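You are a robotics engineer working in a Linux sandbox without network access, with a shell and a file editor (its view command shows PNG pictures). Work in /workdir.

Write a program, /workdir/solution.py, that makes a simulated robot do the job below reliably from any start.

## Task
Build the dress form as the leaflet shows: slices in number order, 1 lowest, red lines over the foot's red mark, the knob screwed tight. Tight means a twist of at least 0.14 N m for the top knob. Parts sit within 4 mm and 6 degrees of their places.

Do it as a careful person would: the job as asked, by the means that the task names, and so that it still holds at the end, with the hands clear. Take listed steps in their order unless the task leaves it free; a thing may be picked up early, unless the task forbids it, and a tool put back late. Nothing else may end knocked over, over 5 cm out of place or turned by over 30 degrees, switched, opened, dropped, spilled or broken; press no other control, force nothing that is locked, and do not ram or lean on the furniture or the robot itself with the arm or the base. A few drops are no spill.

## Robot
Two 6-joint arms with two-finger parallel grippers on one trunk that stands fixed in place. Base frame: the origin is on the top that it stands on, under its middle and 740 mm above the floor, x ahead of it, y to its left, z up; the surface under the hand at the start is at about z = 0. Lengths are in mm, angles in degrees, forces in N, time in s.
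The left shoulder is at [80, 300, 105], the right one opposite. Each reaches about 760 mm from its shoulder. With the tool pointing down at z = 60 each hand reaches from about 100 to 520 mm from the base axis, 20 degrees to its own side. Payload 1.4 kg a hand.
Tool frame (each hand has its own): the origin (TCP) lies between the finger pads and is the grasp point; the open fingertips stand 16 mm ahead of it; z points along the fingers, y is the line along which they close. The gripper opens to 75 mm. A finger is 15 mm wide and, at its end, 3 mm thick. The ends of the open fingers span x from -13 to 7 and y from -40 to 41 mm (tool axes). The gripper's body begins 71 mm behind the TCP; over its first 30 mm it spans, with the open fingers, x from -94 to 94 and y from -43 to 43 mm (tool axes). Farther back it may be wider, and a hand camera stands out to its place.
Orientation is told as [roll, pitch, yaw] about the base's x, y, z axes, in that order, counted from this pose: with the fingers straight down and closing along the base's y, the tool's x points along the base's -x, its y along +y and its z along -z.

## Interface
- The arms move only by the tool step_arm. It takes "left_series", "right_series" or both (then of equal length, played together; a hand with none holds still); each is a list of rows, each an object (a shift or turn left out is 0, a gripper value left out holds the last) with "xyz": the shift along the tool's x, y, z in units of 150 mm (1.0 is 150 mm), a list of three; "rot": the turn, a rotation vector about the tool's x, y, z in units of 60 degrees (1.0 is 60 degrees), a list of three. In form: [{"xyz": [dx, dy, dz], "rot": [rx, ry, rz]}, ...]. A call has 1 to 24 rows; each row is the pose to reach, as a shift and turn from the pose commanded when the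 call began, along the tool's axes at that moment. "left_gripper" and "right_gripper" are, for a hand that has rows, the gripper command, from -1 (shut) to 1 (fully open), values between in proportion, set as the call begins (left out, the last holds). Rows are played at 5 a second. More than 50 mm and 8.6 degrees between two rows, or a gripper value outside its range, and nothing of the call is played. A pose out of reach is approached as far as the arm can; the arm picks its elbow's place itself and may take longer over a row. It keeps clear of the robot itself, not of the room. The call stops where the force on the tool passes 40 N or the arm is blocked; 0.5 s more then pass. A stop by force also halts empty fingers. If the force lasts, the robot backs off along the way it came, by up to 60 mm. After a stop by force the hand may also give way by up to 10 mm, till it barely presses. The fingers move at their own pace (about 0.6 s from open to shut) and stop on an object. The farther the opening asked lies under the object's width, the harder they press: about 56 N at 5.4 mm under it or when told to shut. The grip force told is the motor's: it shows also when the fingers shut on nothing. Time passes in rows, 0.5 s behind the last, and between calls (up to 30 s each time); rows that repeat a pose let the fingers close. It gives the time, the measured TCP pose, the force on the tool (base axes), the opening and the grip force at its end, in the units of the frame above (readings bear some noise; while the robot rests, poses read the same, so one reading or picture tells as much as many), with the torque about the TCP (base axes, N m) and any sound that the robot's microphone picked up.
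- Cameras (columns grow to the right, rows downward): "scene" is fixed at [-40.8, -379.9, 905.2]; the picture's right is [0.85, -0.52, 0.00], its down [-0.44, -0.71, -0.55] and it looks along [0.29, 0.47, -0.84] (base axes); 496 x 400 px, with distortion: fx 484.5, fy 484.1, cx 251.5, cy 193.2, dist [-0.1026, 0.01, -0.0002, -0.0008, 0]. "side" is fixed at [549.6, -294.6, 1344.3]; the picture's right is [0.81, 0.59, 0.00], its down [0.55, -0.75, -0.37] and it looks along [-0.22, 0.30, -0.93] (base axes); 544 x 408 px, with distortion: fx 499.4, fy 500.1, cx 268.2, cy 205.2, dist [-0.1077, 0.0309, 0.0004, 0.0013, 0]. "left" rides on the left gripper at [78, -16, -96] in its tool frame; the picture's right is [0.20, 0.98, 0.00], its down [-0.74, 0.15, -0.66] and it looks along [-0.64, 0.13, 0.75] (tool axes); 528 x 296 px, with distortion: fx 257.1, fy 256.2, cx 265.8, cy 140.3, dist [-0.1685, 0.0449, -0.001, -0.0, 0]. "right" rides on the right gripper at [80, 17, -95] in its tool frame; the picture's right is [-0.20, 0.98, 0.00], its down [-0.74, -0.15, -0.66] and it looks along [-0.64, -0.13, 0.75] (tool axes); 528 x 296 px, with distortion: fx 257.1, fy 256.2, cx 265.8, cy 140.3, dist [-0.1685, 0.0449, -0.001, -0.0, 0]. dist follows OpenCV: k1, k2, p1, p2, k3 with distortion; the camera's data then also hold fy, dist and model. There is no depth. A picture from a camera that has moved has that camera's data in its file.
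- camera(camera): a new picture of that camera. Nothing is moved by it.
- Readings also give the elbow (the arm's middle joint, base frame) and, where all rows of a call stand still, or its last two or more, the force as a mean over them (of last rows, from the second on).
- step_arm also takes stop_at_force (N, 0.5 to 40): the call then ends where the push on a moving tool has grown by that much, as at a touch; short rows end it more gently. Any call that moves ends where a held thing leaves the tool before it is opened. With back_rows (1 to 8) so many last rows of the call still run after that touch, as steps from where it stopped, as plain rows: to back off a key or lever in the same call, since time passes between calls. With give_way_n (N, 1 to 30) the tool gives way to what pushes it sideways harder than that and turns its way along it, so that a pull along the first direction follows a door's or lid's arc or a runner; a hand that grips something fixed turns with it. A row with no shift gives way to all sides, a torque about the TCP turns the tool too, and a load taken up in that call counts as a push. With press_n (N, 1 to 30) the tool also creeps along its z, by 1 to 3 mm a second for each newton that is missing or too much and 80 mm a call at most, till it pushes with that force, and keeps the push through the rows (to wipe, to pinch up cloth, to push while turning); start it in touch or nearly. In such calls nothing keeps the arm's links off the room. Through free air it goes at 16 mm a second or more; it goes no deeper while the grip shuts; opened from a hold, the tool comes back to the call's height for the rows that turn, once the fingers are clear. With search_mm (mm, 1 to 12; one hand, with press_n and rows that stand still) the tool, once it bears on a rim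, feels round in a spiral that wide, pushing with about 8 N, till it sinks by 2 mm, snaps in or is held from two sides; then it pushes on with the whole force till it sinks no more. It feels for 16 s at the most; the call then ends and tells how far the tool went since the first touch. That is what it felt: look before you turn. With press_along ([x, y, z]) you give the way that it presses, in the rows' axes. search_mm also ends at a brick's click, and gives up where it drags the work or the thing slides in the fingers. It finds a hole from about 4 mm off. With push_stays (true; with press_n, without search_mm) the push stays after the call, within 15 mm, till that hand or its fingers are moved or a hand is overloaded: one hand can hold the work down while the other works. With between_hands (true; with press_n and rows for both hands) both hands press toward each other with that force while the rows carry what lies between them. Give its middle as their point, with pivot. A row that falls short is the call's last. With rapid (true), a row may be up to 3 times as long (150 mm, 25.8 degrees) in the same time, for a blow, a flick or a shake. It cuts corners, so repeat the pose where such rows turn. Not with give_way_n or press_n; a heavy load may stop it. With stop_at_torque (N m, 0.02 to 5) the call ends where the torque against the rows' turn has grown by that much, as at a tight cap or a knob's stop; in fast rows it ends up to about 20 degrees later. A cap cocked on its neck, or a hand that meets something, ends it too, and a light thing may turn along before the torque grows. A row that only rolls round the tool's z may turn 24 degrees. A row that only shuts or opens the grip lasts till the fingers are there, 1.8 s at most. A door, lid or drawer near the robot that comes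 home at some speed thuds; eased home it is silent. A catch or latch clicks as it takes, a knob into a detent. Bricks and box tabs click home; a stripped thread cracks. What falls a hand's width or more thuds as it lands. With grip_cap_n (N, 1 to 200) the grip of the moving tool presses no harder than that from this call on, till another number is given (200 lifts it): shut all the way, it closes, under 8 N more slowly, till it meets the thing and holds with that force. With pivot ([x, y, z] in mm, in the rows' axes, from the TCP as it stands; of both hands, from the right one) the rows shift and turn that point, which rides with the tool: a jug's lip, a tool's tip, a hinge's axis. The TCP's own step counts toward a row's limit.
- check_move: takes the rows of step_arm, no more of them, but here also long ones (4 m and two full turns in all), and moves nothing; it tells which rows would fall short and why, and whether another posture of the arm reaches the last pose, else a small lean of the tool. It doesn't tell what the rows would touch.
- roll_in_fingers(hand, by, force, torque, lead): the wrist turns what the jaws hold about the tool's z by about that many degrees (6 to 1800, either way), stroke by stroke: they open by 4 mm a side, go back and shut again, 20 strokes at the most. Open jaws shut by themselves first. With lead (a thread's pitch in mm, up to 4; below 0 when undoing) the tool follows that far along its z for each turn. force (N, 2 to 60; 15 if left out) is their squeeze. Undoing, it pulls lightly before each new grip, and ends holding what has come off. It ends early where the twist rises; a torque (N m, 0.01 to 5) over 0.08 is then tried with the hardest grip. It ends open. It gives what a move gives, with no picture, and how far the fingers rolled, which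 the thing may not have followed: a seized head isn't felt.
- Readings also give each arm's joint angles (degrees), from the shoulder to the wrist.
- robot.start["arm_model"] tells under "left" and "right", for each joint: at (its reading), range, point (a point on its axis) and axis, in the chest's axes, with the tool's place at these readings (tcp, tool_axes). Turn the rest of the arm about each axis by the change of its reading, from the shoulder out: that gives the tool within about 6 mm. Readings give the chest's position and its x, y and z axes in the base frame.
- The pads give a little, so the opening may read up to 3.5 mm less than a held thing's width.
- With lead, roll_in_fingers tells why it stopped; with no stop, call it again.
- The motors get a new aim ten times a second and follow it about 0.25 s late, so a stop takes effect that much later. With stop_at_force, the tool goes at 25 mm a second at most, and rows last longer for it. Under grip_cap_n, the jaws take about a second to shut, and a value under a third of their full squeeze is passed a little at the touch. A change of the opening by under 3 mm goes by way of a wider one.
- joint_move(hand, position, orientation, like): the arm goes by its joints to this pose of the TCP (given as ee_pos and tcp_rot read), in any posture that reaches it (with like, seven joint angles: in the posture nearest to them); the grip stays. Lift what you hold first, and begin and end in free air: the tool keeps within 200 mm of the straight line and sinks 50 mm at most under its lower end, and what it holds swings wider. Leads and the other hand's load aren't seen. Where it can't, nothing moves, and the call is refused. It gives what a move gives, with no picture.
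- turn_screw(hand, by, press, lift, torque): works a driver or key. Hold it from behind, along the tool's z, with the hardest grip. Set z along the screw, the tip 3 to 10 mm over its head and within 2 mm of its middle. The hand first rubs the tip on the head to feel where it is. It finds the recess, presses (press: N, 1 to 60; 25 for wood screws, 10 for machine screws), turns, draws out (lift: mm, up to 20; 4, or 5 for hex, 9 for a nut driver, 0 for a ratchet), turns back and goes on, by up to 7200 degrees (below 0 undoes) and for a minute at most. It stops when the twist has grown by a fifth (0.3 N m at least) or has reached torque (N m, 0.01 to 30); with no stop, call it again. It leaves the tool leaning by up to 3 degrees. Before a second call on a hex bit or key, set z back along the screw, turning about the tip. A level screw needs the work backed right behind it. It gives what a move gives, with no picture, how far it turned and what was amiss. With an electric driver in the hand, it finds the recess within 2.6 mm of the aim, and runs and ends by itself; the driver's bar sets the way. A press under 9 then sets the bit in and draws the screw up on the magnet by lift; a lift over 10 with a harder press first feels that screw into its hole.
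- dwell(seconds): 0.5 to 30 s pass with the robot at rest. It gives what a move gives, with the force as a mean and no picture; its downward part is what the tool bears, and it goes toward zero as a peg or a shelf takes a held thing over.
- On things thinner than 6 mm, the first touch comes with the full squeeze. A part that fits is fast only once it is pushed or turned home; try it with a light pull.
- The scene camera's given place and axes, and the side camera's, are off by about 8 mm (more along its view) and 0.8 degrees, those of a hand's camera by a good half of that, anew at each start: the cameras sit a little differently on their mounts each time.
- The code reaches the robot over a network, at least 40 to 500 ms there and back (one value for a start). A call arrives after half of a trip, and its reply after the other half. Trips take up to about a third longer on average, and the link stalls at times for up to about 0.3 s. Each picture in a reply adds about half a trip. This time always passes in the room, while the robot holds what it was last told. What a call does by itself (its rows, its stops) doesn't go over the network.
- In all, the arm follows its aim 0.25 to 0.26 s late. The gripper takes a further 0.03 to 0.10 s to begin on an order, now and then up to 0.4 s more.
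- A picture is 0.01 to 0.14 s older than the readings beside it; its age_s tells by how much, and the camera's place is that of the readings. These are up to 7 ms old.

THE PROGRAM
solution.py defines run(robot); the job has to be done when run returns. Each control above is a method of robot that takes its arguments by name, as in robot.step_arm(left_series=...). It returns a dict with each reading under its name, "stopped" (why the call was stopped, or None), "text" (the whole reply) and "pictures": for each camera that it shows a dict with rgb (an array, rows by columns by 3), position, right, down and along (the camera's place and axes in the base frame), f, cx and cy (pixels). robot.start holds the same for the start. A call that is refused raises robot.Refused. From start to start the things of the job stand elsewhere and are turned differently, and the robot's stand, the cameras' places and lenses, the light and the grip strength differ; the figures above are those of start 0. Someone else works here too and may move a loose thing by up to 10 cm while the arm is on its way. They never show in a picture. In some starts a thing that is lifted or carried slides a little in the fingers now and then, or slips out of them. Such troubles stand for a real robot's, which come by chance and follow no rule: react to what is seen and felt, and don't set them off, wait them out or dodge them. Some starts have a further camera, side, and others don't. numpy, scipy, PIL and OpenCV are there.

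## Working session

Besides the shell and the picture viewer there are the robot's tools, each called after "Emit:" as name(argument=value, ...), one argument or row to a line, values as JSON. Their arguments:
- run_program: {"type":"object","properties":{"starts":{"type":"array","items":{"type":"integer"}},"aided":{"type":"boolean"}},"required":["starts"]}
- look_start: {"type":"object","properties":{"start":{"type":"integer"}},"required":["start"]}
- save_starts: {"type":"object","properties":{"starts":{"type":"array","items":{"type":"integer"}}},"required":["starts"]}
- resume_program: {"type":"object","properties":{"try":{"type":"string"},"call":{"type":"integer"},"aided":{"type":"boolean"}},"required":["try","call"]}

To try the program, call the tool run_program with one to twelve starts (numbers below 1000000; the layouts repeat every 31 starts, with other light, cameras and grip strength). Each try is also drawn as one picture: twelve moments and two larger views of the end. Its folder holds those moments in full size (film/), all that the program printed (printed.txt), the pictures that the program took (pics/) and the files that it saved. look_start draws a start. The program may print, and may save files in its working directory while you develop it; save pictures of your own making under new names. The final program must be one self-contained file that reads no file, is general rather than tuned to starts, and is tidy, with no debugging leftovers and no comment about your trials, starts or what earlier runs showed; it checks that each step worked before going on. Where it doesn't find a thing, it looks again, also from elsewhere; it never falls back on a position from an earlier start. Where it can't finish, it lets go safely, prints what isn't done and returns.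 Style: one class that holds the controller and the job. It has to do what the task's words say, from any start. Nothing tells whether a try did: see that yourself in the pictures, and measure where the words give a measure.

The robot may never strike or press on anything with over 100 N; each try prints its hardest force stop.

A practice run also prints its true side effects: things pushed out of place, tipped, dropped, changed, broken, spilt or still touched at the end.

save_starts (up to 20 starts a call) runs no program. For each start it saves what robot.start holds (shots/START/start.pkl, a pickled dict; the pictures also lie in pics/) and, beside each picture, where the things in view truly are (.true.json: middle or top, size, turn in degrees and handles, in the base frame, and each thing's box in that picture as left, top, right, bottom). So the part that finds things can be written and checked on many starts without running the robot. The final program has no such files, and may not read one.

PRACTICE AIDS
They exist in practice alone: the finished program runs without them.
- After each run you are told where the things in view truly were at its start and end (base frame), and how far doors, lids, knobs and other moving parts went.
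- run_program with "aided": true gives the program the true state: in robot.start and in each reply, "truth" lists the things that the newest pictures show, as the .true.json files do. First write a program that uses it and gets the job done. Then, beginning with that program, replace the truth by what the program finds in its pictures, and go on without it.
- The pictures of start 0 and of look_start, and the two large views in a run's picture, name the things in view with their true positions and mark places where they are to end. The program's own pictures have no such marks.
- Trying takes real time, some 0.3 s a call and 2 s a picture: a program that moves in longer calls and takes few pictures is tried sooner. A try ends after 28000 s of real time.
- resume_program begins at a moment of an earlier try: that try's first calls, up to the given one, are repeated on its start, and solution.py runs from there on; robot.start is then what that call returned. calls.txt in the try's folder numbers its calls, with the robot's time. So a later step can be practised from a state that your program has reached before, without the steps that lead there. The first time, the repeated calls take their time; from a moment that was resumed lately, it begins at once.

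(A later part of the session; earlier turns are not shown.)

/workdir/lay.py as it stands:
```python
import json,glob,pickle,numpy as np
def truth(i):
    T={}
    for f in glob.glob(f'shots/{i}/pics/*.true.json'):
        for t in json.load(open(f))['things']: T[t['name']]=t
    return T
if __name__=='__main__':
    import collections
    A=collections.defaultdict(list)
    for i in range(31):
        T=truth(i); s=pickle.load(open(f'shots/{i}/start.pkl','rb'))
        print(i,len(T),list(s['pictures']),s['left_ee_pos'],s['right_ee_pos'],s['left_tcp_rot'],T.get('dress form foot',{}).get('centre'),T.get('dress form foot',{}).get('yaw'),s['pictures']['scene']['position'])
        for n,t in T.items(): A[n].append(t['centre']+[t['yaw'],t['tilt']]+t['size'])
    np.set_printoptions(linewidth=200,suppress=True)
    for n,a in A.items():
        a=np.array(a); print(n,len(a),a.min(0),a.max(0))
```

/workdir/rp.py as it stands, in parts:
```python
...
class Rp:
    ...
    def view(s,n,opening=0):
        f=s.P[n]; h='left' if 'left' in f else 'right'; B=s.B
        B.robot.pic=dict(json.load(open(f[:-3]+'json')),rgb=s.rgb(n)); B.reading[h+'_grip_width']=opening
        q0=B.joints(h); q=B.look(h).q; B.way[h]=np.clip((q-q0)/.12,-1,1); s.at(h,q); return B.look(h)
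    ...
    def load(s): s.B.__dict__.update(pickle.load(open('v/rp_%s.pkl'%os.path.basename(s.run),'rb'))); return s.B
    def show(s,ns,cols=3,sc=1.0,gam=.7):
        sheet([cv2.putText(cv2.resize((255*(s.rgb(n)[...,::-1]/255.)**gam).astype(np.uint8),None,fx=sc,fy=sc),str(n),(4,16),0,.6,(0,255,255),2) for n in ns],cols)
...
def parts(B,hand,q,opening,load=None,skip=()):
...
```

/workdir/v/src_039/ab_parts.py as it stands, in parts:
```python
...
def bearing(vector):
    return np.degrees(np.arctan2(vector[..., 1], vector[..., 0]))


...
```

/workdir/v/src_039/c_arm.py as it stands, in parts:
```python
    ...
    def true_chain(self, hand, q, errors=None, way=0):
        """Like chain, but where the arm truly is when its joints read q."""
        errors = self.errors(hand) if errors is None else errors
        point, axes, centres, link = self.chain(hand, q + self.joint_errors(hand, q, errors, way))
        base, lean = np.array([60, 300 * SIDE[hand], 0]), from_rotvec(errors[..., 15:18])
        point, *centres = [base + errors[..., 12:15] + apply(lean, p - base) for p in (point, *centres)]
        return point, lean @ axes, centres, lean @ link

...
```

```bash
cd /workdir && sed -n 301,560p src/g_job.py; cat dbg.py; cat d1.py; cat d7.py; cat d8.py
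```

```text
    def move_foot(self, hand, turn, tilt, way):
        """Grips the rod and turns the foot on the table, taking most of its weight if it also has to shift."""
        self.use(hand)
        point, axes = self.foot_grasp_pose(way[0], turn, tilt)
        self.travel(hand, self.joints_for(hand, point - ROD_APPROACH * axes[:, 2], axes), ROD_OPENING)
        if "rod" not in self.observe_form(self.look(hand)):
            return
        while way[1, 3] > 5 and self.slack(hand, self.joints_for(hand, *self.foot_grasp_pose(way, turn, tilt)),
                                           way[:, 3]).min() < 3:
            way = way * [1, 1, 1, 0.85]
        points, axes = self.foot_grasp_pose(way, turn, tilt)
        self.slide(hand, points[0], axes[0])
        self.settle(hand, points[0], axes[0], within=1)
        self.grip(hand, 0)
        try:
            if self.opening(hand) > 2:
                self.trace(hand, points, axes, 6)
        finally:
            point, end_axes = self.pose(hand)
            self.put("foot", self.state[self.slots["foot"]] + way[0, :3]
                     + np.r_[(point - points[0])[:2], to_rotvec(end_axes @ axes[0].T)[2]], [5, 5, 7])
            self.let_go(hand)

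    def fetch(self, name):
        """Takes a part in the building hand, first moving it elsewhere if it can't go from where it is to the rod."""
        for _ in range(5):
            self.locate(name)
            grasp = self.plan_grasp(name)
            if grasp:
                return self.pick(self.builder, name, *grasp)
            places, worths = self.waiting_places(name)
            room, hand, turn, tilt = self.plan_move(name, places, worths)
            if name in SLICES and room < 1 or name in TAPERED and self.skew(name, turn):
                drag_room, drag_hand, spot, axes = self.plan_drag(name, places, worths)
                if drag_room > np.clip(room + 2, -16, 2):
                    self.drag(drag_hand, name, spot, axes)
                    continue
            if room < -16:
                raise Trouble(f"no hand can get at the {name}")
            self.pick(hand, name, turn, tilt)
            self.lay_aside(hand, places, worths)
        raise Trouble(f"no grip takes the {name} to the rod")

    def rod_pose(self, height, offset=(0, 0, 0)):
        """The tool's pose with its part's base at a height on the rod, offset along and across the hand and in yaw."""
        held, (point, axes) = self.held[self.builder], self.place("foot")
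        shift = axes @ rot(2, held.yaw + held.turn) @ [offset[0], offset[1], height]
        return self.carry_pose(self.builder, point + shift, axes @ rot(2, held.yaw + offset[2]))

    def aim_at_rod(self):
        """Brings the held part over the rod, looking at both until they line up."""
        hand, held = self.builder, self.held[self.builder]
        rooms = {}
        for held.yaw in [0] if held.name in SLICES else range(0, 360, 10):
            points, axes = map(np.array, zip(self.rod_pose(ROD_TOP + 15), self.rod_pose(self.release_height())))
            aside = abs(wrap(bearing(axes[0, :, 2]) - self.radial(hand, points[0])))
            rooms[held.yaw] = min(self.margin(hand, points, axes, held.opening, ["foot"]), 6) - aside / 30
        held.yaw = max(rooms, key=rooms.get)
        if rooms[held.yaw] < -6:
            raise Trouble(f"the {held.name} sits too badly in the fingers")
        self.travel(hand, self.joints_for(hand, *self.rod_pose(ROD_TOP + 15)))
        for _ in range(3):
            view = self.look(hand)
            self.measure_load(view)
            seen = self.observe_form(view)
            if seen and length(self.rod_pose(ROD_TOP + 15)[0] - self.pose(hand)[0]) < 3:
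                return
            self.slide(hand, *self.rod_pose(ROD_TOP + 15))
        if not seen:
            self.free_hands()
            self.set_foot()
            raise Trouble("the rod is not where it was")

    def release_height(self):
        return max(self.seat() + 1.5, ROD_TOP - 85)

    def lower(self, height, offset):
        """Lowers the held part along the rod. Tells whether it got there; the soft arm gives way if it is held up."""
        self.slide(self.builder, *self.rod_pose(height, offset), stride=6)
        return self.load_place(self.builder)[2] < height + 5

    def hover(self, height, offset):
        self.slide(self.builder, *self.rod_pose(height, offset))
        self.settle(self.builder, *self.rod_pose(height, offset))

    def wiggle(self, height, radius, rounds):
        """Keeps bearing on the held part and leads it round a narrowing spiral, with a little twist."""
        shares = np.linspace(1, 0, 10 * rounds)
        offsets = shares[:, None] * rot(2, 360 * rounds * shares)[:, [0, 1, 1], 0] * [radius, radius, 6]
        poses = [self.rod_pose(height, offset) for offset in [(0, 0, 0), *offsets]]
        self.trace(self.builder, *map(np.array, zip(*poses)), 4)
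        self.unsettle("foot", 1)

    def lift_off(self):
        """Lifts the held part clear of the rod's end and looks at both again."""
        hand = self.builder
        self.slide(hand, self.pose(hand)[0] + (ROD_TOP + 15 - self.load_place(hand)[2]) * UP, lag=0)
        self.unsettle("foot", 1.5)
        view = self.look(hand)
        self.measure_load(view)
        self.observe_form(view)

    def thread(self):
        """Puts the held part on the rod, trying a little to each side if it meets the rod's end."""
        hand, release = self.builder, self.release_height()
        over_stud, on_shaft = max(ROD_TOP - 12, release), max(ROD_TOP - 27, release - 1.5)
        for offset in ROD_TRIES:
            self.hover(ROD_TOP + 4, offset)
            if self.lower(over_stud, offset):
                if not self.lower(on_shaft, offset):
                    self.wiggle(on_shaft, 5, 2)
                if self.load_place(hand)[2] < on_shaft + 5:
                    return self.lower(release, offset)
            self.lift_off()
        raise Trouble(f"the {self.held[hand].name} does not go on the rod")

    def stack(self, name):
        """Fetches a part, threads it and checks that it has slid to its seat. One lost over the rod may be there."""
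        if name not in self.known and length(self.place(name)[0] - self.place("foot")[0]) < 30 and self.seated(name):
            return
        self.fetch(name)
        self.aim_at_rod()
        try:
            self.thread()
        except Trouble:
            if self.held[self.builder] and self.load_place(self.builder)[2] > ROD_TOP - 5:
                raise
        self.unsettle("foot", 0.7)
        self.lose(name, self.place("foot")[0])
        self.let_go(self.builder)
        if not self.seated(name):
            if self.search(name):
                raise Trouble(f"the {name} is not on the rod")
            self.stacked.append(name)
            print(f"The {name} was let go on the rod, but its seat could not be made out.")

    def seated(self, name):
        """Counts a part as stacked if a view, from where the hand is or from elsewhere, shows it on its seat."""
        self.stacked.append(name)
        seat, seen = self.place("foot")[0] + self.seat() * UP, False
        try:
            seen = self.seat(name) > 130 and name in self.observe_form(self.look(self.builder))
            seen = seen or any(name in self.observe_form(view) for count in (1, 3)
                               for view in self.views_of(seat, 280, range(0, 61, 10), count))
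        finally:
            if not seen:
                self.stacked.pop()
        return seen

    def held_gap(self):
        """Looks how far the held part's base is above the collar."""
        view = self.look(self.builder)
        point = self.measure_load(view).point
        self.observe_form(view)
        collar, axes, _ = self.relative(view, "collar")
        found = self.observe(view, "collar")
        return (point - (found.point if found and found.good else collar)) @ axes[:, 2] - self.shapes["collar"].height

    def start_knob(self):
        """Fetches the knob and feels for the stud's tip, which lets it sink a little once it is in the hole."""
        hand, wanted = self.builder, KNOB_STARTED
        self.fetch("knob")
        self.aim_at_rod()
        for offset in ROD_TRIES:
            self.hover(ROD_TOP + 3, offset)
            self.lower(ROD_TOP - 6, offset)
            for radius in (3, 5):
                self.wiggle(ROD_TOP, radius, radius - 1)
                gap = self.held_gap()
                if gap < wanted:
                    self.slide(hand, self.pose(hand)[0], lag=1.5)
                    self.stacked.append("knob")
                    return self.let_go(hand)
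                wanted = np.clip(gap - 2, wanted, KNOB_STARTED + 0.7)
            self.lift_off()
        raise Trouble("the knob does not go on the stud")

    def knob_gap(self):
        """Looks how far the knob is above the collar. If it isn't on the rod, it counts as loose again."""
        view = self.look(self.builder)
        self.observe_form(view)
        point, axes, _ = self.relative(view, "knob")
        frame = np.kron(np.eye(2), axes)
        spread = frame @ np.diag(np.square([1.2, 1.2, 2.5, 1.5, 1.5, 0.1])) @ frame.T
        found = self.fit(view, self.shapes["knob"], point + 3 * axes[:, 2], axes, spread, view.hand_depth)
        if found is None or found.score * found.agreement < 0.2:
            self.stacked.remove("knob")
            self.known.discard("knob")
            self.back_off(self.builder)
            raise Trouble("the knob is not on the stud")
        return (found.point - point) @ axes[:, 2]

    def turn_knob(self, twists, force):
        """One clockwise stroke, which ends early if the knob is tight. Gives the angle turned and whether it is."""
        hand, (points, axes) = self.builder, self.knob_arc()
        self.slide(hand, points[0], axes[0])
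        self.grip(hand, 0, force)
        turned, tight = 0, False
        for q in self.joints_for(hand, points, axes)[2::2]:
            if tight or self.opening(hand) < 22 or not self.play(hand, self.rows_between(hand, self.aim[hand], q, 30)):
                break
            turned += 2 * KNOB_STEP
            twists.append(self.reading[hand + "_ft_torque"][2])
            tight = np.mean(twists[-2:]) - np.clip(np.median(twists), 0, 0.1) > KNOB_TWIST
        self.grip(hand, self.open_for("knob"))
        return turned, tight

    def fit_knob(self):
        """Screws the knob down until it takes a firm twist; the form's own weight is all that holds against it."""
        if "knob" not in self.stacked:
            self.start_knob()
        hand, (points, axes) = self.builder, self.knob_arc()
        point, axes = points[len(points) // 2], axes[len(points) // 2]
        self.travel(hand, self.joints_for(hand, point - APPROACH * axes[:, 2], axes), self.open_for("knob"))
        gap, total, twists = self.knob_gap(), 0, [0]
        self.slide(hand, point, axes)
        while total < 9 * 360:
            turned, tight = self.turn_knob(twists, 25 if gap > 5.5 and total < 540 else FULL_GRIP)
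            gap, total = self.knob_gap(), total + (1000 if tight else max(turned, 30))
            if tight and gap < 4:
                return self.back_off(hand)
        self.back_off(hand)
        raise Trouble("the knob does not get tight")

    def persist(self, step, *arguments):
        """Repeats a step that went wrong, a few times at most."""
        for tries_left in range(8, -1, -1):
            try:
                self.free_hands()
                return step(*arguments)
            except (Trouble, self.robot.Refused) as trouble:
                if not tries_left:
                    raise
                print(f"{trouble}; trying again")

    def build(self):
        try:
            self.explore()
            self.persist(self.set_foot)
            for name in PARTS[:-1]:
                self.persist(self.stack, name)
            self.persist(self.fit_knob)
            print("The dress form is built and its knob is tight.")
        except (Trouble, self.robot.Refused) as trouble:
            undone = [name for name in PARTS if name not in self.stacked] + ["tightening the knob"]
            print(f"Stopped: {trouble}. Not done: {', '.join(undone)}.")
        for hand in SIDE:
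            with contextlib.suppress(Trouble, self.robot.Refused):
                self.free_hands()
                self.use(hand)


def run(robot):
    DressFormBuilder(robot).build()
import pickle,time,traceback,os,json
np.set_printoptions(precision=1,suppress=True,linewidth=200)
NM={'dress form foot':'foot','turned stem':'stem','hem plate':'hem plate','pale neck':'neck','brass collar':'collar','top knob':'knob'}
NM.update({f'number {w} slice':f'slice {i+1}' for i,w in enumerate('one two three four five six seven eight nine'.split())})
class Tap:
    def __init__(s,r,n=0): s.r=r; s.n=n; s.start=r.start; s.Refused=r.Refused; s.T={}; s.calls=[]; s.take(r.start)
    def take(s,rep):
        for t in rep.get('truth') or []: s.T[NM.get(t['name'],t['name'])]=t
    def __getattr__(s,k):
        def f(**a):
            s.n+=1; rep=getattr(s.r,k)(**a); s.take(rep)
            s.calls.append((s.n,k,{x:y for x,y in a.items() if 'series' not in x},{x:y for x,y in rep.items() if x not in('pictures','truth')}))
            if rep.get('stopped') or any('out of reach' in x for x in rep): s.stops=s.__dict__.get('stops',0)+1; s.stops<6 and print('  !call',s.n,str(rep.get('stopped'))[:70],[rep[x][:70] for x in rep if 'reach' in x])
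            if k!='camera':
                for x in rep:
                    if 'sound' in x or 'heard' in x or 'microphone' in x: s.sounds=getattr(s,'sounds',[]) if 'sounds' in s.__dict__ else []; s.sounds.append((s.n,rep[x]))
            return rep
        return f
KEEP='snags way aim aim_lost held stacked known first_scores builder table room first_places state spread mount posture random'.split()
class Dbg(DressFormBuilder):
    verbose=0
    def __init__(s,robot,snap=None):
        s.log=[]; s.out=open('detail.txt','w')
        if snap:
            d=pickle.load(open(snap,'rb')); robot.start.setdefault('pictures',{}); robot.start['pictures']=d['pics']
        DressFormBuilder.__init__(s,Tap(robot,d['n'] if snap else 0)); s.pics={h:{k:v for k,v in robot.start['pictures'][h].items() if k!='rgb'} for h in SIDE}
        if snap: s.__dict__.update(d['vars']); s.reading=dict(d['reading'],**{k:v for k,v in robot.start.items() if k!='pictures'})
    def say(s,*a): print(s.robot.n,*a,file=s.out,flush=True)
    def snap(s,tag): pickle.dump(dict(n=s.robot.n,pics=s.pics,reading={k:v for k,v in s.reading.items() if k!='pictures'},vars={k:getattr(s,k) for k in KEEP+[x for x in getattr(s,'more',[])] if hasattr(s,k)}),open('snap_%s_%d.pkl'%(tag.replace(' ',''),s.robot.n),'wb'))
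    def look(s,hand):
        v=DressFormBuilder.look(s,hand); import copy,sys
        s.log.append(dict(n=s.robot.n,hand=hand,by=sys._getframe(1).f_code.co_name,picture={k:x for k,x in v.picture.items() if k!='rgb'},way=v.way,opening=v.opening,state=s.state.copy(),spread=s.spread.copy(),posture=dict(s.posture),held=copy.deepcopy(s.held),known=set(s.known),stacked=list(s.stacked),truth=dict(s.robot.T)))
        return v
    def observe(s,view,name):
        p0=s.relative(view,name)[0] if s.verbose else 0; f=DressFormBuilder.observe(s,view,name)
        if s.verbose: s.say('   see',name,None if f is None else 'sc %.2f ag %.2f sh %.2f %s %s'%(f.score,f.agreement,f.share,f.point-p0,'' if f.good else 'BAD'))
        return f
    def find(s,*a):
        v,s.verbose=s.verbose,0; r=DressFormBuilder.find(s,*a); s.verbose=v; s.say('find',a[0],r,s.state[s.slots[a[0]]],s.first_scores.get(a[0])); return r
    def measure_load(s,view,*x):
        h=view.hand; p0,a0=s.load_pose(h); f=DressFormBuilder.measure_load(s,view,*x); p,a=s.load_pose(h); t=s.robot.T.get(s.held[h].name); A=s.pose(h)[1]@a
        s.say('   load sc %.2f ag %.2f'%(f.score,f.agreement),'moved',p-p0,to_rotvec(a@a0.T),'tilt %.1f'%np.degrees(np.arccos(A[2,2])),'true',t and t['tilt'],'w %.1f'%s.opening(h)); return f
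    def play(s,h,*a,**k):
        ok=DressFormBuilder.play(s,h,*a,**k); s.robot.calls[-1][3]['aim']=s.aim[h].copy(); s.robot.calls[-1][3]['q']=s.joints(h); s.robot.calls[-1][3]['by']=(lambda f:(f.f_back if f.f_code.co_name=='follow' else f).f_code.co_name)(__import__('sys')._getframe(1)); return ok
    def pick(s,*a): s.say('pick',*a,s.state[s.slots[a[1]]]); s.picks=getattr(s,'picks',0)+1; return DressFormBuilder.pick(s,*a)
    def drag(s,*a): s.say('drag',*a[:3],s.state[s.slots[a[1]]]); print('  drag',a[1]); return DressFormBuilder.drag(s,*a)
    def put_down(s,*a): s.say('put',*a); return DressFormBuilder.put_down(s,*a)
    def move_foot(s,*a): s.say('move foot',s.state[s.slots['foot']],*a[:3],a[3][0,2],a[3][-1]); return DressFormBuilder.move_foot(s,*a)
    def lower(s,height,offset):
        ok=DressFormBuilder.lower(s,height,offset); h=s.builder; held=s.held[h]; p,A=s.place('foot')
        e=(s.load_place(h)-p-height*UP)@(A@rot(2,held.yaw+held.turn)); s.say('   lower',round(height),offset,ok,e); s.blocks=getattr(s,'blocks',0)+(not ok and held.name!='knob'); return ok
    def held_gap(s):
        g=DressFormBuilder.held_gap(s); T=s.robot.T; s.say('   heldgap %.1f z %.1f'%(g,s.load_place(s.builder)[2]),'knob' in T and 'collar' in T and np.array(T['knob']['centre'])-T['collar']['centre']); return g
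    def wiggle(s,*a):
        DressFormBuilder.wiggle(s,*a); s.say('   wiggle',a,'z %.1f'%s.load_place(s.builder)[2])
    def settle(s,h,p,a,**k):
        n=s.robot.n; DressFormBuilder.settle(s,h,p,a,**k); s.say('   settle',s.robot.n-n,'%.1f'%length(s.pose(h)[0]-p))
    def knob_gap(s):
        g=DressFormBuilder.knob_gap(s); T=s.robot.T; s.say('   gap %.1f'%g,'knob' in T and (T['knob']['centre'],T['knob']['yaw'],T['knob']['tilt'],T['slice 9']['yaw'])); return g
    def turn_knob(s,tw,f):
        n=len(tw); r=DressFormBuilder.turn_knob(s,tw,f); s.say('stroke',f,r,tw[n:]); s.tw=tw; return r
    def explore(s):
        DressFormBuilder.explore(s); s.verbose=1; T=s.robot.T
        print('found',len(s.known),'missing',set(THINGS)-s.known,'hands',s.fit_hands(),'off',{n:int(length(s.place(n)[0][:2]-T[n]['centre'][:2])) for n in s.known if n in T and length(s.place(n)[0][:2]-T[n]['centre'][:2])>8})
    def persist(s,step,*a):
        tag=a[0] if a else step.__name__; s.snap(tag); s.say('=====',tag); s.picks=s.blocks=0
        r=DressFormBuilder.persist(s,step,*a); s.sum=getattr(s,'sum','')+' %s:%d/%d'%(tag[:2]+tag[-1],s.picks,s.blocks); return r
    def done(s):
        print('picks/blocks',getattr(s,'sum',''),'calls',s.robot.n,'t',s.reading.get('t'),'twists',getattr(s,'tw',[])[-5:])
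        pickle.dump(s.log,open('log.pkl','wb')); pickle.dump(s.robot.calls,open('calls.pkl','wb')); s.snap('end')
def guarded(B,f):
    try: f()
    except Exception: traceback.print_exc()
    finally: B.done()
def run(robot):
    B=Dbg(robot); guarded(B,B.build)
def run(robot):
    B=Dbg(robot,'/workdir/runs/028_start48/snap_slice9_469.pkl'); B.verbose=1
    def f():
        for n in ['slice 9']: B.persist(B.stack,n)
    guarded(B,f)
def run(robot):
    B=DressFormBuilder(robot); out=[]; rng=np.random.default_rng(1)
    B.set_room(np.full(B.cells().shape[:2],-100.))
    for h in SIDE: B.rise(h,315)
    for h in SIDE: B.travel(h,PARKED)
    for h in SIDE:
        B.travel(h,np.array([0,0,75,76,90,0.]))
        n=0
        while n<350:
            b=rng.uniform(-100,100); r=rng.uniform(60,230); z=rng.choice([rng.uniform(10,80),rng.uniform(10,300)])
            p=np.array([60,300*SIDE[h],z])+rot(2,b)@[r,0,0]; a=hand_axes(b+rng.uniform(-125,125),rng.uniform(-35,60))
            out_dir=rot(2,b)@[1,0,0]; P=p+np.linspace(170,0,18)[:,None]*out_dir
            q=B.nominal_joints(h,P,a); ok=B.joint_room(h,q)>1
            ok&=np.abs(wrap(-SIDE[h]*q[:,0]-b))<80
            k=len(ok) if ok.all() else np.argmin(ok)
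            if k<8 or B.clearance(h,q[k-1],75,low=True)>40: continue
            path=np.vstack([np.linspace(B.aim[h],q[0],7)[1:-1],q[:k]])
            here,ha=B.chain(h,B.aim[h])[:2]; pts,ax=B.chain(h,path)[:2]
            rows=[{"xyz":(s/150).tolist(),"rot":(t/60).tolist()} for s,t in zip((pts-here)@ha,to_rotvec(ha.T@ax))]
            try: rep=robot.check_move(**{h+'_series':rows})
            except robot.Refused as e: rep={'text':'REF '+str(e)}
            out.append((h,path,rep['text'])); n+=1
            if n<4: print(rep['text'][:500])
        B.travel(h,PARKED)
    pickle.dump(out,open('probe.pkl','wb'))
```

```bash
cd /workdir && cat rp.py; cat ks.py; ls runs/040_start107/pics | tail -30; cat src/b_shapes.py
```

```text
"rebuilds the filter of a plain run from its saved pictures"
from dev import *
from PIL import Image
import json
class Rp:
    def __init__(s,run):
        s.run='runs/'+run; i=int(run.split('start')[1]); s.B=B=builder(i)
        s.F=sorted([f for f in glob.glob(s.run+'/pics/*.png') if not os.path.basename(f).startswith('000')],key=lambda f:int(os.path.basename(f).split('_')[0]))
        s.N=[int(l.split()[0]) for l in open(s.run+'/calls.txt') if 'camera' in l]; assert len(s.N)==len(s.F),(len(s.N),len(s.F))
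        s.P=dict(zip(s.N,s.F))
    def rgb(s,n): return np.array(Image.open(s.P[n]).convert('RGB'))
    def at(s,h,q):
        B=s.B; p,a=B.chain(h,q)[:2]; B.reading[h+'_ee_pos']=list(p); B.reading[h+'_tcp_rot']=list(Rotation.from_matrix(a@FINGERS_DOWN).as_euler('xyz',degrees=True)); B.reading[h+'_joint angles']=list(np.insert(q,2,0)); B.aim[h]=q.copy()
    def view(s,n,opening=0):
        f=s.P[n]; h='left' if 'left' in f else 'right'; B=s.B
        B.robot.pic=dict(json.load(open(f[:-3]+'json')),rgb=s.rgb(n)); B.reading[h+'_grip_width']=opening
        q0=B.joints(h); q=B.look(h).q; B.way[h]=np.clip((q-q0)/.12,-1,1); s.at(h,q); return B.look(h)
    def explore(s):
        B=s.B; B.rise=lambda *a:0; B.survey=lambda:[s.view(n) for n in s.N[:24]]; B.explore(); del B.rise,B.survey; s.at('right',PARKED.copy())
    def save(s): pickle.dump({k:v for k,v in s.B.__dict__.items() if k not in('robot','shapes','patterns')},open('v/rp_%s.pkl'%os.path.basename(s.run),'wb'))
    def load(s): s.B.__dict__.update(pickle.load(open('v/rp_%s.pkl'%os.path.basename(s.run),'rb'))); return s.B
    def show(s,ns,cols=3,sc=1.0,gam=.7):
        sheet([cv2.putText(cv2.resize((255*(s.rgb(n)[...,::-1]/255.)**gam).astype(np.uint8),None,fx=sc,fy=sc),str(n),(4,16),0,.6,(0,255,255),2) for n in ns],cols)
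if __name__=='__main__':
    R=Rp(sys.argv[1]); R.explore(); R.save(); B=R.B
    for h in SIDE: print(h,B.errors(h)[:18])
    print(B.known,B.fit_hands())
def parts(B,hand,q,opening,load=None,skip=()):
    c,r=B.balls(hand,B.true_chain(hand,q),opening,load); posts=B.posts(skip)
    tp=np.hypot(np.maximum(post_gaps(c,posts),0),np.maximum(c[...,None,2]-posts[:,3],0))-r[:,None]; tp[-9:,:len(BASE_POSTS)]=np.inf
    room=ndimage.map_coordinates(B.room,np.moveaxis((c-ROOM_CORNER)/ROOM_CELL,-1,0),order=1,mode='nearest')-r
    ts=(length(c[:-9,None]-c[None,-5:])-r[-5:]).min(-1)-r[:-9]-5
    w=B.chain(hand,q)[2][3]-[60,300*SIDE[hand],0]; out=apply(rot(2,SIDE[hand]*q[0]),w)[0]-40
    i,j=np.unravel_index(tp.argmin(),tp.shape)
    return 'table %.0f post %.0f(b%d,%s) room %.0f(b%d) self %.0f(b%d) out %.0f slack %.0f'%((c[:,2]-r).min(),tp.min(),i,posts[j].round(),room.min(),room.argmin(),ts.min(),ts.argmin(),out,8*B.slack(hand,q))
"kinematic stress test: real maps, random arm errors, parts moved at random"
from dev import *
import types,traceback
SN=sorted(glob.glob('runs/02[28]_*/snap_set_foot*')+glob.glob('runs/03[457]_*/snap_set_foot*'))
SN=list({int(f.split('start')[1].split('/')[0])%31:f for f in SN}.items())
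_s=open('v/cur.py').read().replace('for _ in range(60):','for _ in range(3):'); exec(compile(_s,'v/cur.py','exec'))
class Kin(DressFormBuilder):
    def setup(s,seed,pmove):
        s.g=np.random.default_rng(seed); s.lay,f=SN[seed%len(SN)]; d=pickle.load(open(f,'rb'))
        prior=s.spread.copy(); s.__dict__.update({k:v for k,v in d['vars'].items() if k!='snags'}); s.reading.update(d['reading'])
        e=s.g.multivariate_normal(np.zeros(84),prior[:84,:84])*0.85
        for h in SIDE: k=s.slots[h]; s.state[k[:18]]=e[k[:18]]; s.state[k[18:]]=0; s.at(h,s.aim[h])
        s.spread[:84,:84]=np.eye(84)*.01
        s.T={n:s.state[s.slots[n]].copy() for n in THINGS}; s.tomove={n for n in THINGS if s.g.random()<pmove}; s.ev=[]; s.rows=0; s.w=0
    def at(s,h,q):
        p,a=s.chain(h,q)[:2]; s.reading[h+'_ee_pos']=list(p); s.reading[h+'_tcp_rot']=list(Rotation.from_matrix(a@FINGERS_DOWN).as_euler('xyz',degrees=True)); s.reading[h+'_joint angles']=list(np.insert(q,2,0)); s.aim[h]=q.copy()
    def guard(s,h,q):
        c,r=s.balls(h,s.chain(h,q),s.opening(h)); P=np.array(ROBOT_POSTS)
        tp=np.hypot(np.maximum(post_gaps(c,P),0),np.maximum(c[...,None,2]-P[:,3],0))-r[:,None]; tp[...,-9:,:6]=np.inf
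        return np.minimum(tp.min((-1,-2)),((length(c[...,:-9,None,:]-c[...,None,-5:,:])-r[-5:]).min(-1)-r[:-9]).min(-1)-5)
    def play(s,h,path,opening=None,**k):
        path=np.atleast_2d(path); s.rows+=len(path)
        if opening is not None: s.reading[h+'_grip_width']=opening if opening>0 else s.w
        bad=[(s.guard(h,path)<-5.9,'guard'),(np.minimum(path-JOINT_LOW,JOINT_HIGH-path).min(-1)<-2,'limit'),(s.slack(h,path)<-4,'astray')]
        for b,why in bad:
            if b.any():
                k=np.argmax(b); s.ev.append(why+':'+sys._getframe(2).f_code.co_name+'/'+sys._getframe(3).f_code.co_name)
                if k: s.at(h,path[k-1])
                s.snags[h].append(s.aim[h]); return False
        s.at(h,path[-1]); return True
    def route(s,h,goal,o,l,ample,growth):
        r=DressFormBuilder.route(s,h,goal,o,l,ample,growth)
        if r is None: s.ev.append('noroute%d'%ample); s.keep('route',(h,goal,o,l))
        return r
    def keep(s,tag,arg=None): pickle.dump(({k:v for k,v in s.__dict__.items() if k not in('robot','shapes','patterns','explore')},arg),open('v/ks/%d_%s_%s.pkl'%(s.seed,s.cur,tag),'wb'))
    def look(s,h): return SimpleNamespace(hand=h)
    def survey(s,scatter=0): s.ev.append('survey'); return [0]
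    def shift(s,n):
        s.tomove.discard(n); sh=s.shapes[n]
        for _ in range(200):
            p=s.T[n][:2]+s.g.uniform(40,100)*rot(2,s.g.uniform(0,360))[:2,0]; c=((p-ROOM_CORNER[:2])//8).astype(int)
            if post_gaps(p,s.posts([n])).min()>sh.radius+4 and s.table[c[0],c[1]]>sh.radius-8 and p[0]>100: s.T[n][:2]=p; return True
    def confirm(s,v,n):
        if n in s.tomove and s.shift(n): s.known.discard(n); raise Trouble('moved')
    def search(s,n,rescues=0):
        s.known.discard(n); next(s.looks_for(n)); spot=s.T[n]*[1,1,0]
        if n!='foot' and not (list(s.views_of(spot,250,range(-20,31,10),4)) or list(s.views_of(spot,350,range(-40,61,10),4))): s.ev.append('noview'); s.keep('view'); return False
        s.put(n,s.T[n],.5); return True
    def observe_form(s,v):
        if 'foot' in s.tomove and s.shift('foot'): s.fm=1
        if getattr(s,'fm',0):
            if length(s.place('foot')[0][:2]-s.T['foot'][:2])>5: return set()
            s.fm=0
        return set(THINGS+['rod'])
    def measure_load(s,v,spins=()): return 0
    def pick(s,h,n,turn,tilt):
        s.w=s.grip_line(n,turn)[0]-2; m=s.pick_margin(h,n,s.state[s.slots[n]],turn,tilt)
        if m<0: s.ev.append('pick%.0f'%m); s.keep('pick')
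        try: DressFormBuilder.pick(s,h,n,turn,tilt)
        finally: s.w=0
        s.np+=1
    def move_foot(s,*a):
        s.w=8; DressFormBuilder.move_foot(s,*a); s.w=0; s.np+=1
        if not getattr(s,'fm',0): s.T['foot']=s.state[s.slots['foot']].copy()
    def put_down(s,h,place): n=s.held[h].name; s.T[n]=place.copy(); DressFormBuilder.put_down(s,h,place)
    def tip_out(s,h): n=s.held[h].name; s.ev.append('tipout'); DressFormBuilder.tip_out(s,h); s.T[n]=s.state[s.slots[n]].copy()
    def drag(s,h,n,spot,axes):
        m=s.table_margin(h,n,s.hook_point(s.place(n)[0],axes),axes,0); s.ev.append('drag'+('%.0f'%m if m<0 else '')); DressFormBuilder.drag(s,h,n,spot,axes); s.T[n][:2]=spot[:2]
    def held_gap(s): return 7
    def knob_gap(s): return 2
    def turn_knob(s,tw,f): s.w=24; s.reading[s.builder+'_ft_torque']=[0,0,0]; r=DressFormBuilder.turn_knob(s,tw,f); s.ev.append('arc%d'%r[0]); return r[0],True
    def persist(s,step,*a):
        s.cur=(a[0] if a else step.__name__).replace(' ',''); s.ev=[]; s.np=0
        def st(*a):
            try: return step(*a)
            except Trouble as e:
                if str(e)!='moved': s.ev.append('<%s>'%e)
                raise
        try: DressFormBuilder.persist(s,st,*a)
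        except Trouble: s.keep('fail'); s.ev.append('FAIL'); raise
        finally:
            ev=[e for e in s.ev if e!='survey']
            if ev or s.np>2: s.out+=' | %s%s %s'%(s.cur,'x%d'%s.np if s.np>2 else '',' '.join(ev))
def make(seed,pmove=.6):
    B=Kin(Replay(0)); B.robot.Refused=KeyError; B.seed=seed; B.out=''; B.setup(seed,pmove); return B
def restore(f):
    d,arg=pickle.load(open(f,'rb')); B=make(d['seed']); B.__dict__.update(d); B.keep=lambda *a:0; return B,arg
if __name__=='__main__':
    os.makedirs('v/ks',exist_ok=True); import builtins; P=builtins.print; builtins.print=lambda *a,**k:0
    for seed in range(*map(int,sys.argv[1:4])):
        t=time.time(); B=make(seed); B.explore=lambda:0
        try: B.build()
        except Exception: B.out+=traceback.format_exc()[-400:]
        P(seed,'L%d'%B.lay,B.builder and B.builder[0],len(B.stacked),'%.0fs'%(time.time()-t),B.out,flush=True)
299_left.json
299_left.png
301_left.json
301_left.png
303_left.json
303_left.png
305_left.json
305_left.png
307_left.json
307_left.png
312_right.json
312_right.png
317_right.json
317_right.png
323_left.json
323_left.png
325_left.json
325_left.png
333_right.json
333_right.png
340_left.json
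340_left.png
344_left.json
344_left.png
346_left.json
346_left.png
352_left.json
352_left.png
356_left.json
356_left.png


class DressFormBuilder:
    """Finds the parts, plans the arms' moves and builds the dress form."""

    def __init__(self, robot):
        self.robot = robot
        self.reading = dict(robot.start)
        self.random = np.random.default_rng(0)
        self.way = {hand: np.zeros(6) for hand in SIDE}
        self.aim = {hand: self.joints(hand) for hand in SIDE}
        self.aim_lost = set()
        self.snags = {hand: [] for hand in SIDE}
        self.shapes = self.make_shapes()
        self.patterns = self.make_patterns()
        self.held = {hand: None for hand in SIDE}
        self.stacked = []
        self.known = set()
        self.first_scores = {}
        self.builder = self.table = self.room = self.first_places = None
        self.start_filter()

    # ---------------------------------------------------------------- shapes

    @staticmethod
    def mesh(rings, marks=()):
        """Faces and edges of a body given by counter-clockwise rings from below, and the edges of its marks.

        An edge has two ends, two normals, and a kind: smooth (0), sharp (1) or dark on its left (2).
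        The spans tell where the pads meet the body, for every 5 degrees of the hand's heading.
        """
        steps = np.ceil(length(np.diff(rings, axis=0)).max(1) / 4).astype(int)
        rings = np.concatenate([rings[:1] * [0, 0, 1]] + [np.linspace(low, high, count, endpoint=False)
                                                          for low, high, count in zip(rings, rings[1:], steps)]
                               + [rings[-1:], rings[-1:] * 0 + rings[-1].mean(0) - 0.01 * UP])
        ahead = np.roll(rings, -1, 1)
        faces = np.stack([rings[:-1], ahead[:-1], ahead[1:], rings[1:]], 2)
        normals = unit(np.cross(faces[:, :, 2] - faces[:, :, 0], faces[:, :, 3] - faces[:, :, 1]))
        edges = np.concatenate([np.stack([rings[1:-1], ahead[1:-1], normals[:-1], normals[1:]], 2),
                                np.stack([rings[1:-2], rings[2:-1], np.roll(normals, 1, 1)[1:-1], normals[1:-1]], 2)])
        kinds = ((edges[:, :, 2] * edges[:, :, 3]).sum(-1) < 0.7).astype(int)
        kinds[len(rings) - 3] = 1
        drawn = [np.stack([mark, np.roll(mark, -1, 0), 0 * mark + UP, 0 * mark + UP], 1) for mark in marks]
        turned = rings.reshape(-1, 3) @ rot(2, np.arange(0, 360, 5))
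        across = turned[..., 1] * (np.abs(turned[..., 0]) < 8)
        return SimpleNamespace(faces=faces.reshape(-1, 4, 3), normals=normals.reshape(-1, 3),
                               spans=np.c_[across.min(1), across.max(1)],
                               edges=np.concatenate([edges.reshape(-1, 4, 3)] + drawn),
                               kinds=np.concatenate([kinds.ravel(), np.full(sum(map(len, marks)), 2)]),
                               height=rings[..., 2].max(), radius=length(rings[..., :2]).max())

    @staticmethod
    def torso_ring(size):
        angle = np.radians(np.arange(0, 360, 6))
        circle = np.stack([np.cos(angle), np.sin(angle)], -1)
        oval = circle / ((np.abs(circle) ** TORSO_ROUNDNESS).sum(-1, keepdims=True)) ** (1 / TORSO_ROUNDNESS)
        return oval * np.where(oval < 0, size[:2], size[::2])

    @staticmethod
    def ink(number):
        """The marks on a slice's top at 10 pixels a mm, y growing with the row: 1 black, 2 red."""
        half_length, front, _ = TORSO[2 * number]
        image = np.zeros((1001, 1001), np.uint8)
        for end, stroke in itertools.product((-1, 1), NUMBERS[number - 1]):
            line = 500 + 10 * (np.array(stroke) + [end * (half_length + SLICE_HOLE) / 2, 0])
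            cv2.polylines(image, [np.round(line).astype(np.int32)], False, 1, 15 if number in (6, 9) else 20)
        hole = round(10 * SLICE_HOLE)
        image[500 - hole:501 + hole, 500 - hole:501 + hole] = 1
        image[500 - round(10 * front):410, 487:514] = 2
        return image

    def make_shapes(self):
        def level(ring, height):
            return np.c_[ring, np.full(len(ring), height)]

        shapes = {}
        for name, profile in PROFILES.items():
            circle = rot(2, np.arange(0, 360, 5 if name == "foot" else 10))[:, :2, 0]
            corners = np.array(FOOT_MARK, float)
            marks = [np.linspace(corners, np.roll(corners, -1, 0), 17)[1:-1].swapaxes(0, 1).reshape(-1, 3)]
            shapes[name] = self.mesh(np.array([level(radius * circle, z) for radius, z in profile]),
                                     marks if name == "foot" else ())
        for number, name in enumerate(SLICES, 1):
            sizes = np.vander(np.linspace(0, 2, 5), 3) @ np.polyfit(range(3), TORSO[2 * number - 2:2 * number + 1], 2)
            rings = [level(self.torso_ring(size), z) for size, z in zip(sizes, np.linspace(0, SLICE_HEIGHT, 5))]
            outlines = cv2.findContours(self.ink(number), cv2.RETR_LIST, cv2.CHAIN_APPROX_NONE)[0]
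            marks = [level(outline[::-14, 0] / 10 - 50, SLICE_HEIGHT) for outline in outlines]
            shapes[name] = self.mesh(np.array(rings + [rings[-1] * [0.05, 0.05, 1]]), marks)
            shapes[name].kinds[length(shapes[name].edges[:, 0, :2]) < 3] = 0
        circle = rot(2, np.arange(15, 360, 30))[:, :2, 0]
        square = circle / np.abs(circle).max(1, keepdims=True)
        shapes["rod"] = self.mesh(np.array([level(half * square, z - ROD_TOP) for half, z in SHAFT]
                                           + [level(radius * circle, z - ROD_TOP) for radius, z in STUD]))
        heights = shapes["rod"].edges[:, :2, 2] + ROD_TOP
        shapes["rod"].kinds[heights.max(1) > SHAFT[1][1]] = 0
        shapes["rod"].kinds[np.isclose(heights, SHAFT[1][1]).all(1)] = 1
        for side in (1, -1):
            shapes["finger", side] = self.mesh(np.array([
                level(np.array([(near, inner), (near, outer), (far, outer), (far, 0)])[::side] * [1, side], z)
                for z, near, far, inner, outer in FINGER]))
            shapes["finger", side].kinds[:] = 0
        return shapes

    @staticmethod
    def markings(colour):
        """Fine detail in brightness and in redness, from a view from above at 1.5 mm a pixel."""
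        tone = np.log(colour + 0.08)
        tone = np.dstack([tone[..., 1], 1.5 * (tone[..., 0] - tone[..., 1])])
        return np.tanh(8 * (cv2.GaussianBlur(tone, (0, 0), 0.5) - cv2.GaussianBlur(tone, (0, 0), 2)))

    def make_patterns(self):
        """Each slice's markings at every 5 degrees of yaw, and the weight of each pixel."""
        patterns, weights = [], []
        for number in range(1, 10):
            top, counted = (cv2.fillPoly(np.zeros((1001, 1001), np.uint8),
                                         [np.int32(500.5 + 10 * self.torso_ring(size))], 1)
                            for size in (TORSO[2 * number], np.maximum(TORSO[2 * number], [34, 19, 19]) - 2))
            colours = np.float32([(0.72, 0.62, 0.48), (0.9, 0.8, 0.62), (0.25, 0.22, 0.18), (0.8, 0.2, 0.15)])
            image = cv2.GaussianBlur(np.dstack([colours[top + self.ink(number)], counted]), (0, 0), 11)
            for yaw in range(0, 360, 5):
                turn = 15 * rot(2, -yaw)[:2, :2]
                small = cv2.warpAffine(image, np.c_[turn, 500 - turn @ [32, 32]], (65, 65),
                                       flags=cv2.WARP_INVERSE_MAP, borderMode=cv2.BORDER_REPLICATE)
                weights.append(np.repeat(small[..., 3].ravel(), 2))
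                pattern = self.markings(small[..., :3]).ravel()
                patterns.append(pattern * weights[-1] / np.sqrt(pattern ** 2 @ weights[-1]))
        return np.float32(patterns), np.float32(weights)
```

Emit:
save_starts(
  starts=[107],
)

```text
shots/107: start.pkl, pics/000_scene.true.json, pics/000_right.true.json, pics/000_left.true.json, pics/000_side.true.json
```

```bash
cd /workdir && cp solution.py v/cur.py && sed -n 1,30p dev.py && time python3 rp.py 040_start107 && cat > t.py <<'E'
from rp import *
R=Rp('040_start107'); R.show([260,263,267,271,275,281,283,290,296,300,302,307],3,0.85)
E
python3 t.py
```

```text
"offline harness: replays logged pictures through the real class"
import os; os.environ["OMP_NUM_THREADS"]=os.environ["OPENBLAS_NUM_THREADS"]="1"
import glob,pickle,numpy as np,cv2,time,sys
from lay import truth
np.set_printoptions(precision=2,suppress=True,linewidth=200)
open("v/cur.py","w").write("".join(open(p).read() for p in sorted(glob.glob("src/*.py")))); exec(compile(open("v/cur.py").read(),"v/cur.py","exec")); cv2.setNumThreads(1)
NM={'dress form foot':'foot','turned stem':'stem','hem plate':'hem plate','pale neck':'neck','brass collar':'collar','top knob':'knob'}
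NM.update({f'number {w} slice':f'slice {i+1}' for i,w in enumerate('one two three four five six seven eight nine'.split())})
def tplaces(i,T=None):
    out={}
    for n,t in (T or truth(i%31)).items():
        if n not in NM: continue
        n=NM[n]; off=0
        if n in SLICES: k=SLICES.index(n); z=TORSO[2*k:2*k+3]; off=(z[:,1].max()-z[:,2].max())/2
        out[n]=np.r_[np.array(t['centre'][:2])+(rot(2,t['yaw'])@[0,off,0])[:2],t['yaw']]
    return out
class Replay:
    def __init__(s,i): s.start=pickle.load(open(f'shots/{i}/start.pkl','rb'))
    def camera(s,camera): return {'pictures':{camera:s.pic}}
def builder(i): return DressFormBuilder(Replay(i))
def views(B,run,tags=None):
    V=[]
    for tag,e in pickle.load(open(run+'/log.pkl','rb')):
        if not e.get('pictures') or (tags and not tag.startswith(tags)): continue
        h=list(e['pictures'])[0]
        if h not in SIDE: continue
        B.robot.pic=e['pictures'][h]; B.reading[h+'_grip_width']=e[h+'_grip_width']; B.way[h]=e['way'][h] if 'way' in e else np.zeros(6)
        v=B.look(h); v.tag=tag; V.append(v)
    return V
def overlay(v,E,sc=4,pad=12,box=None,gam=0.8):
left [-0.01  0.53  0.17 -1.82  0.75  0.11  7.04  1.85 -1.84 -0.36  0.34 -0.73 -7.97  0.44  0.88 -0.03 -0.75  0.  ]
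right [-0.48  0.72  0.28  0.35 -1.9  -2.51  5.96  1.86 -0.66 -0.5  -0.11  0.22  3.58 -2.63  1.45 -0.01 -1.02 -0.  ]
{'slice 5', 'slice 2', 'slice 9', 'neck', 'slice 8', 'collar', 'hem plate', 'foot', 'slice 6', 'slice 4', 'knob', 'slice 3', 'slice 7', 'stem', 'slice 1'} ['left', 'right']
real	0m50.702s
user	0m48.365s
sys	0m1.117s
Traceback (most recent call last):
  File "/workdir/t.py", line 2, in <module>
    R=Rp('040_start107'); R.show([260,263,267,271,275,281,283,290,296,300,302,307],3,0.85)
                          ~~~~~~^^^^^^^^^^^^^^^^^^^^^^^^^^^^^^^^^^^^^^^^^^^^^^^^^^^^^^^^^^
  File "/workdir/rp.py", line 23, in show
    sheet([cv2.putText(cv2.resize((255*(s.rgb(n)[...,::-1]/255.)**gam).astype(np.uint8),None,fx=sc,fy=sc),str(n),(4,16),0,.6,(0,255,255),2) for n in ns],cols)
                                        ~~~~~^^^
  File "/workdir/rp.py", line 11, in rgb
    def rgb(s,n): return np.array(Image.open(s.P[n]).convert('RGB'))
                                             ~~~^^^
KeyError: 260
```

View /workdir/v/a.png

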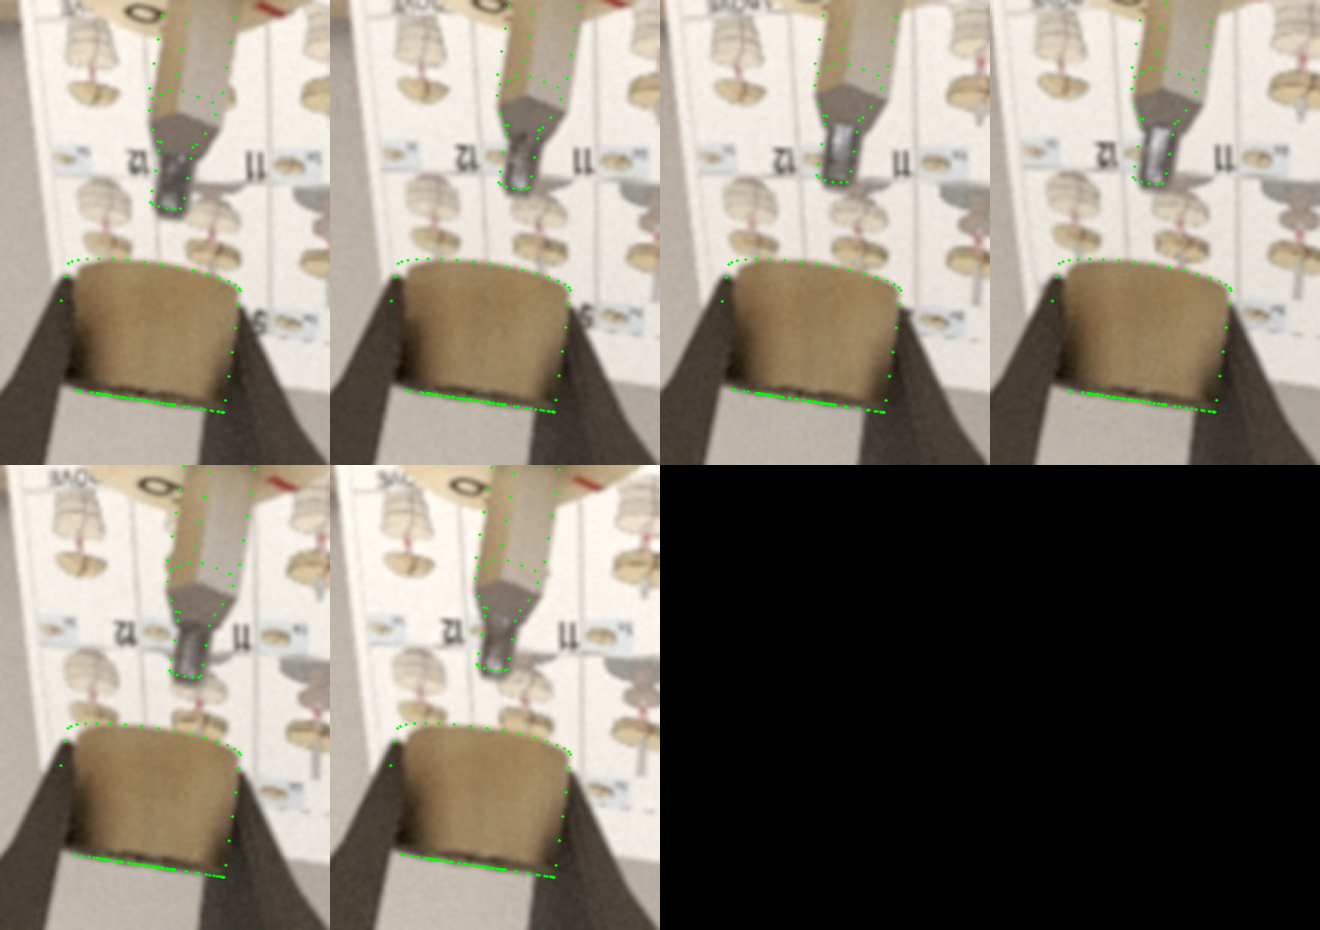

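```bash
cd /workdir && cat > t.py <<'E'
from rp import *
R=Rp('040_start107'); ns=[261,263,267,271,275,281,283,290,296,300,302,307]; R.show(ns,3,0.85)
B=R.load()
for n in ns+[311]:
    v=R.view(n); p,a=B.true_chain(v.hand,v.q)[:2]
    print(n,v.hand,v.q,p,'head %.0f tilt %.0f'%(bearing(-a[:,0]),np.degrees(np.arccos(-a[2,2]))),parts(B,v.hand,v.q,70,skip=['slice 5']))
E
python3 t.py
```

```text
261 left [ 67.08  27.09  71.55  70.92  60.58 -67.19] [ 175.52 -107.17  121.79] head -137 tilt 30 table 105 post 41(b31,[186.   4.   7. 250.]) room 67(b56) self 139(b47) out 365 slack 394
263 left [ 80.68  21.25  74.71  67.05  80.05 -24.76] [107.58 -99.86 140.35] head -107 tilt 20 table 113 post 32(b49,[  -3.    0.   26. 1000.]) room 69(b56) self 136(b30) out 347 slack 376
267 left [ 83.56  20.    76.84  65.05  84.21 -12.56] [ 90.24 -98.65 138.7 ] head -97 tilt 20 table 113 post 18(b48,[  -3.    0.   26. 1000.]) room 69(b56) self 133(b30) out 344 slack 373
271 right [ 59.55 -31.79 138.13  72.53  91.05  31.24] [  90.87 -209.21   76.49] head 30 tilt 0 table 60 post -1(b21,[  60. -300.   67.  118.]) room 18(b13) self 27(b23) out 94 slack 399
275 right [ 51.06  -9.74 130.81  75.49  84.99  21.19] [ 102.44 -200.91   74.9 ] head 31 tilt 19 table 58 post 11(b14,[  60. -232.   55.   48.]) room 23(b13) self 23(b30) out 155 slack 404
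281 left [ 70.85  32.86  76.06  52.11  47.27 -61.89] [ 128.9  -172.78   83.03] head -141 tilt 45 table 67 post 26(b49,[186.   4.   7. 250.]) room 52(b1) self 139(b47) out 399 slack 391
283 left [ 74.5   36.6   77.15  44.41  48.47 -57.26] [ 105.83 -194.73   53.26] head -141 tilt 45 table 37 post 1(b14,[  60. -232.   55.   48.]) room 18(b1) self 139(b47) out 413 slack 390
290 right [ 54.27 -20.52 134.25  74.06  87.03  25.5 ] [  95.85 -204.43   77.82] head 30 tilt 10 table 61 post 8(b13,[  60. -300.   67.  118.]) room 21(b13) self 27(b30) out 126 slack 402
296 left [86.78 16.72 99.6  24.54 93.36  5.14] [  84.68 -162.84   87.66] head -81 tilt 40 table 71 post -1(b30,[  0.   0.  32. 125.]) room 36(b13) self 139(b47) out 349 slack 382
300 left [ 74.8   46.24  48.77  75.61  55.07 -72.5 ] [ 123.7  -188.7    88.28] head -151 tilt 35 table 71 post 29(b50,[186.   4.   7. 250.]) room 47(b1) self 139(b47) out 432 slack 385
302 left [ 77.12  46.29  56.38  66.14  55.11 -69.63] [ 105.5  -198.9    55.13] head -151 tilt 35 table 38 post -3(b1,[  60. -232.   55.   48.]) room 13(b1) self 139(b47) out 437 slack 386
307 left [87.92 28.82 77.55 46.28 97.61 15.43] [  80.31 -176.28   89.22] head -71 tilt 30 table 72 post -6(b49,[  -3.    0.   26. 1000.]) room 29(b13) self 139(b47) out 393 slack 375
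311 left [ 79.55  32.93  70.84  53.57  69.7  -36.66] [ 108.18 -178.15   89.13] head -120 tilt 30 table 72 post 29(b13,[  60. -232.   55.   48.]) room 43(b14) self 139(b47) out 404 slack 385
```

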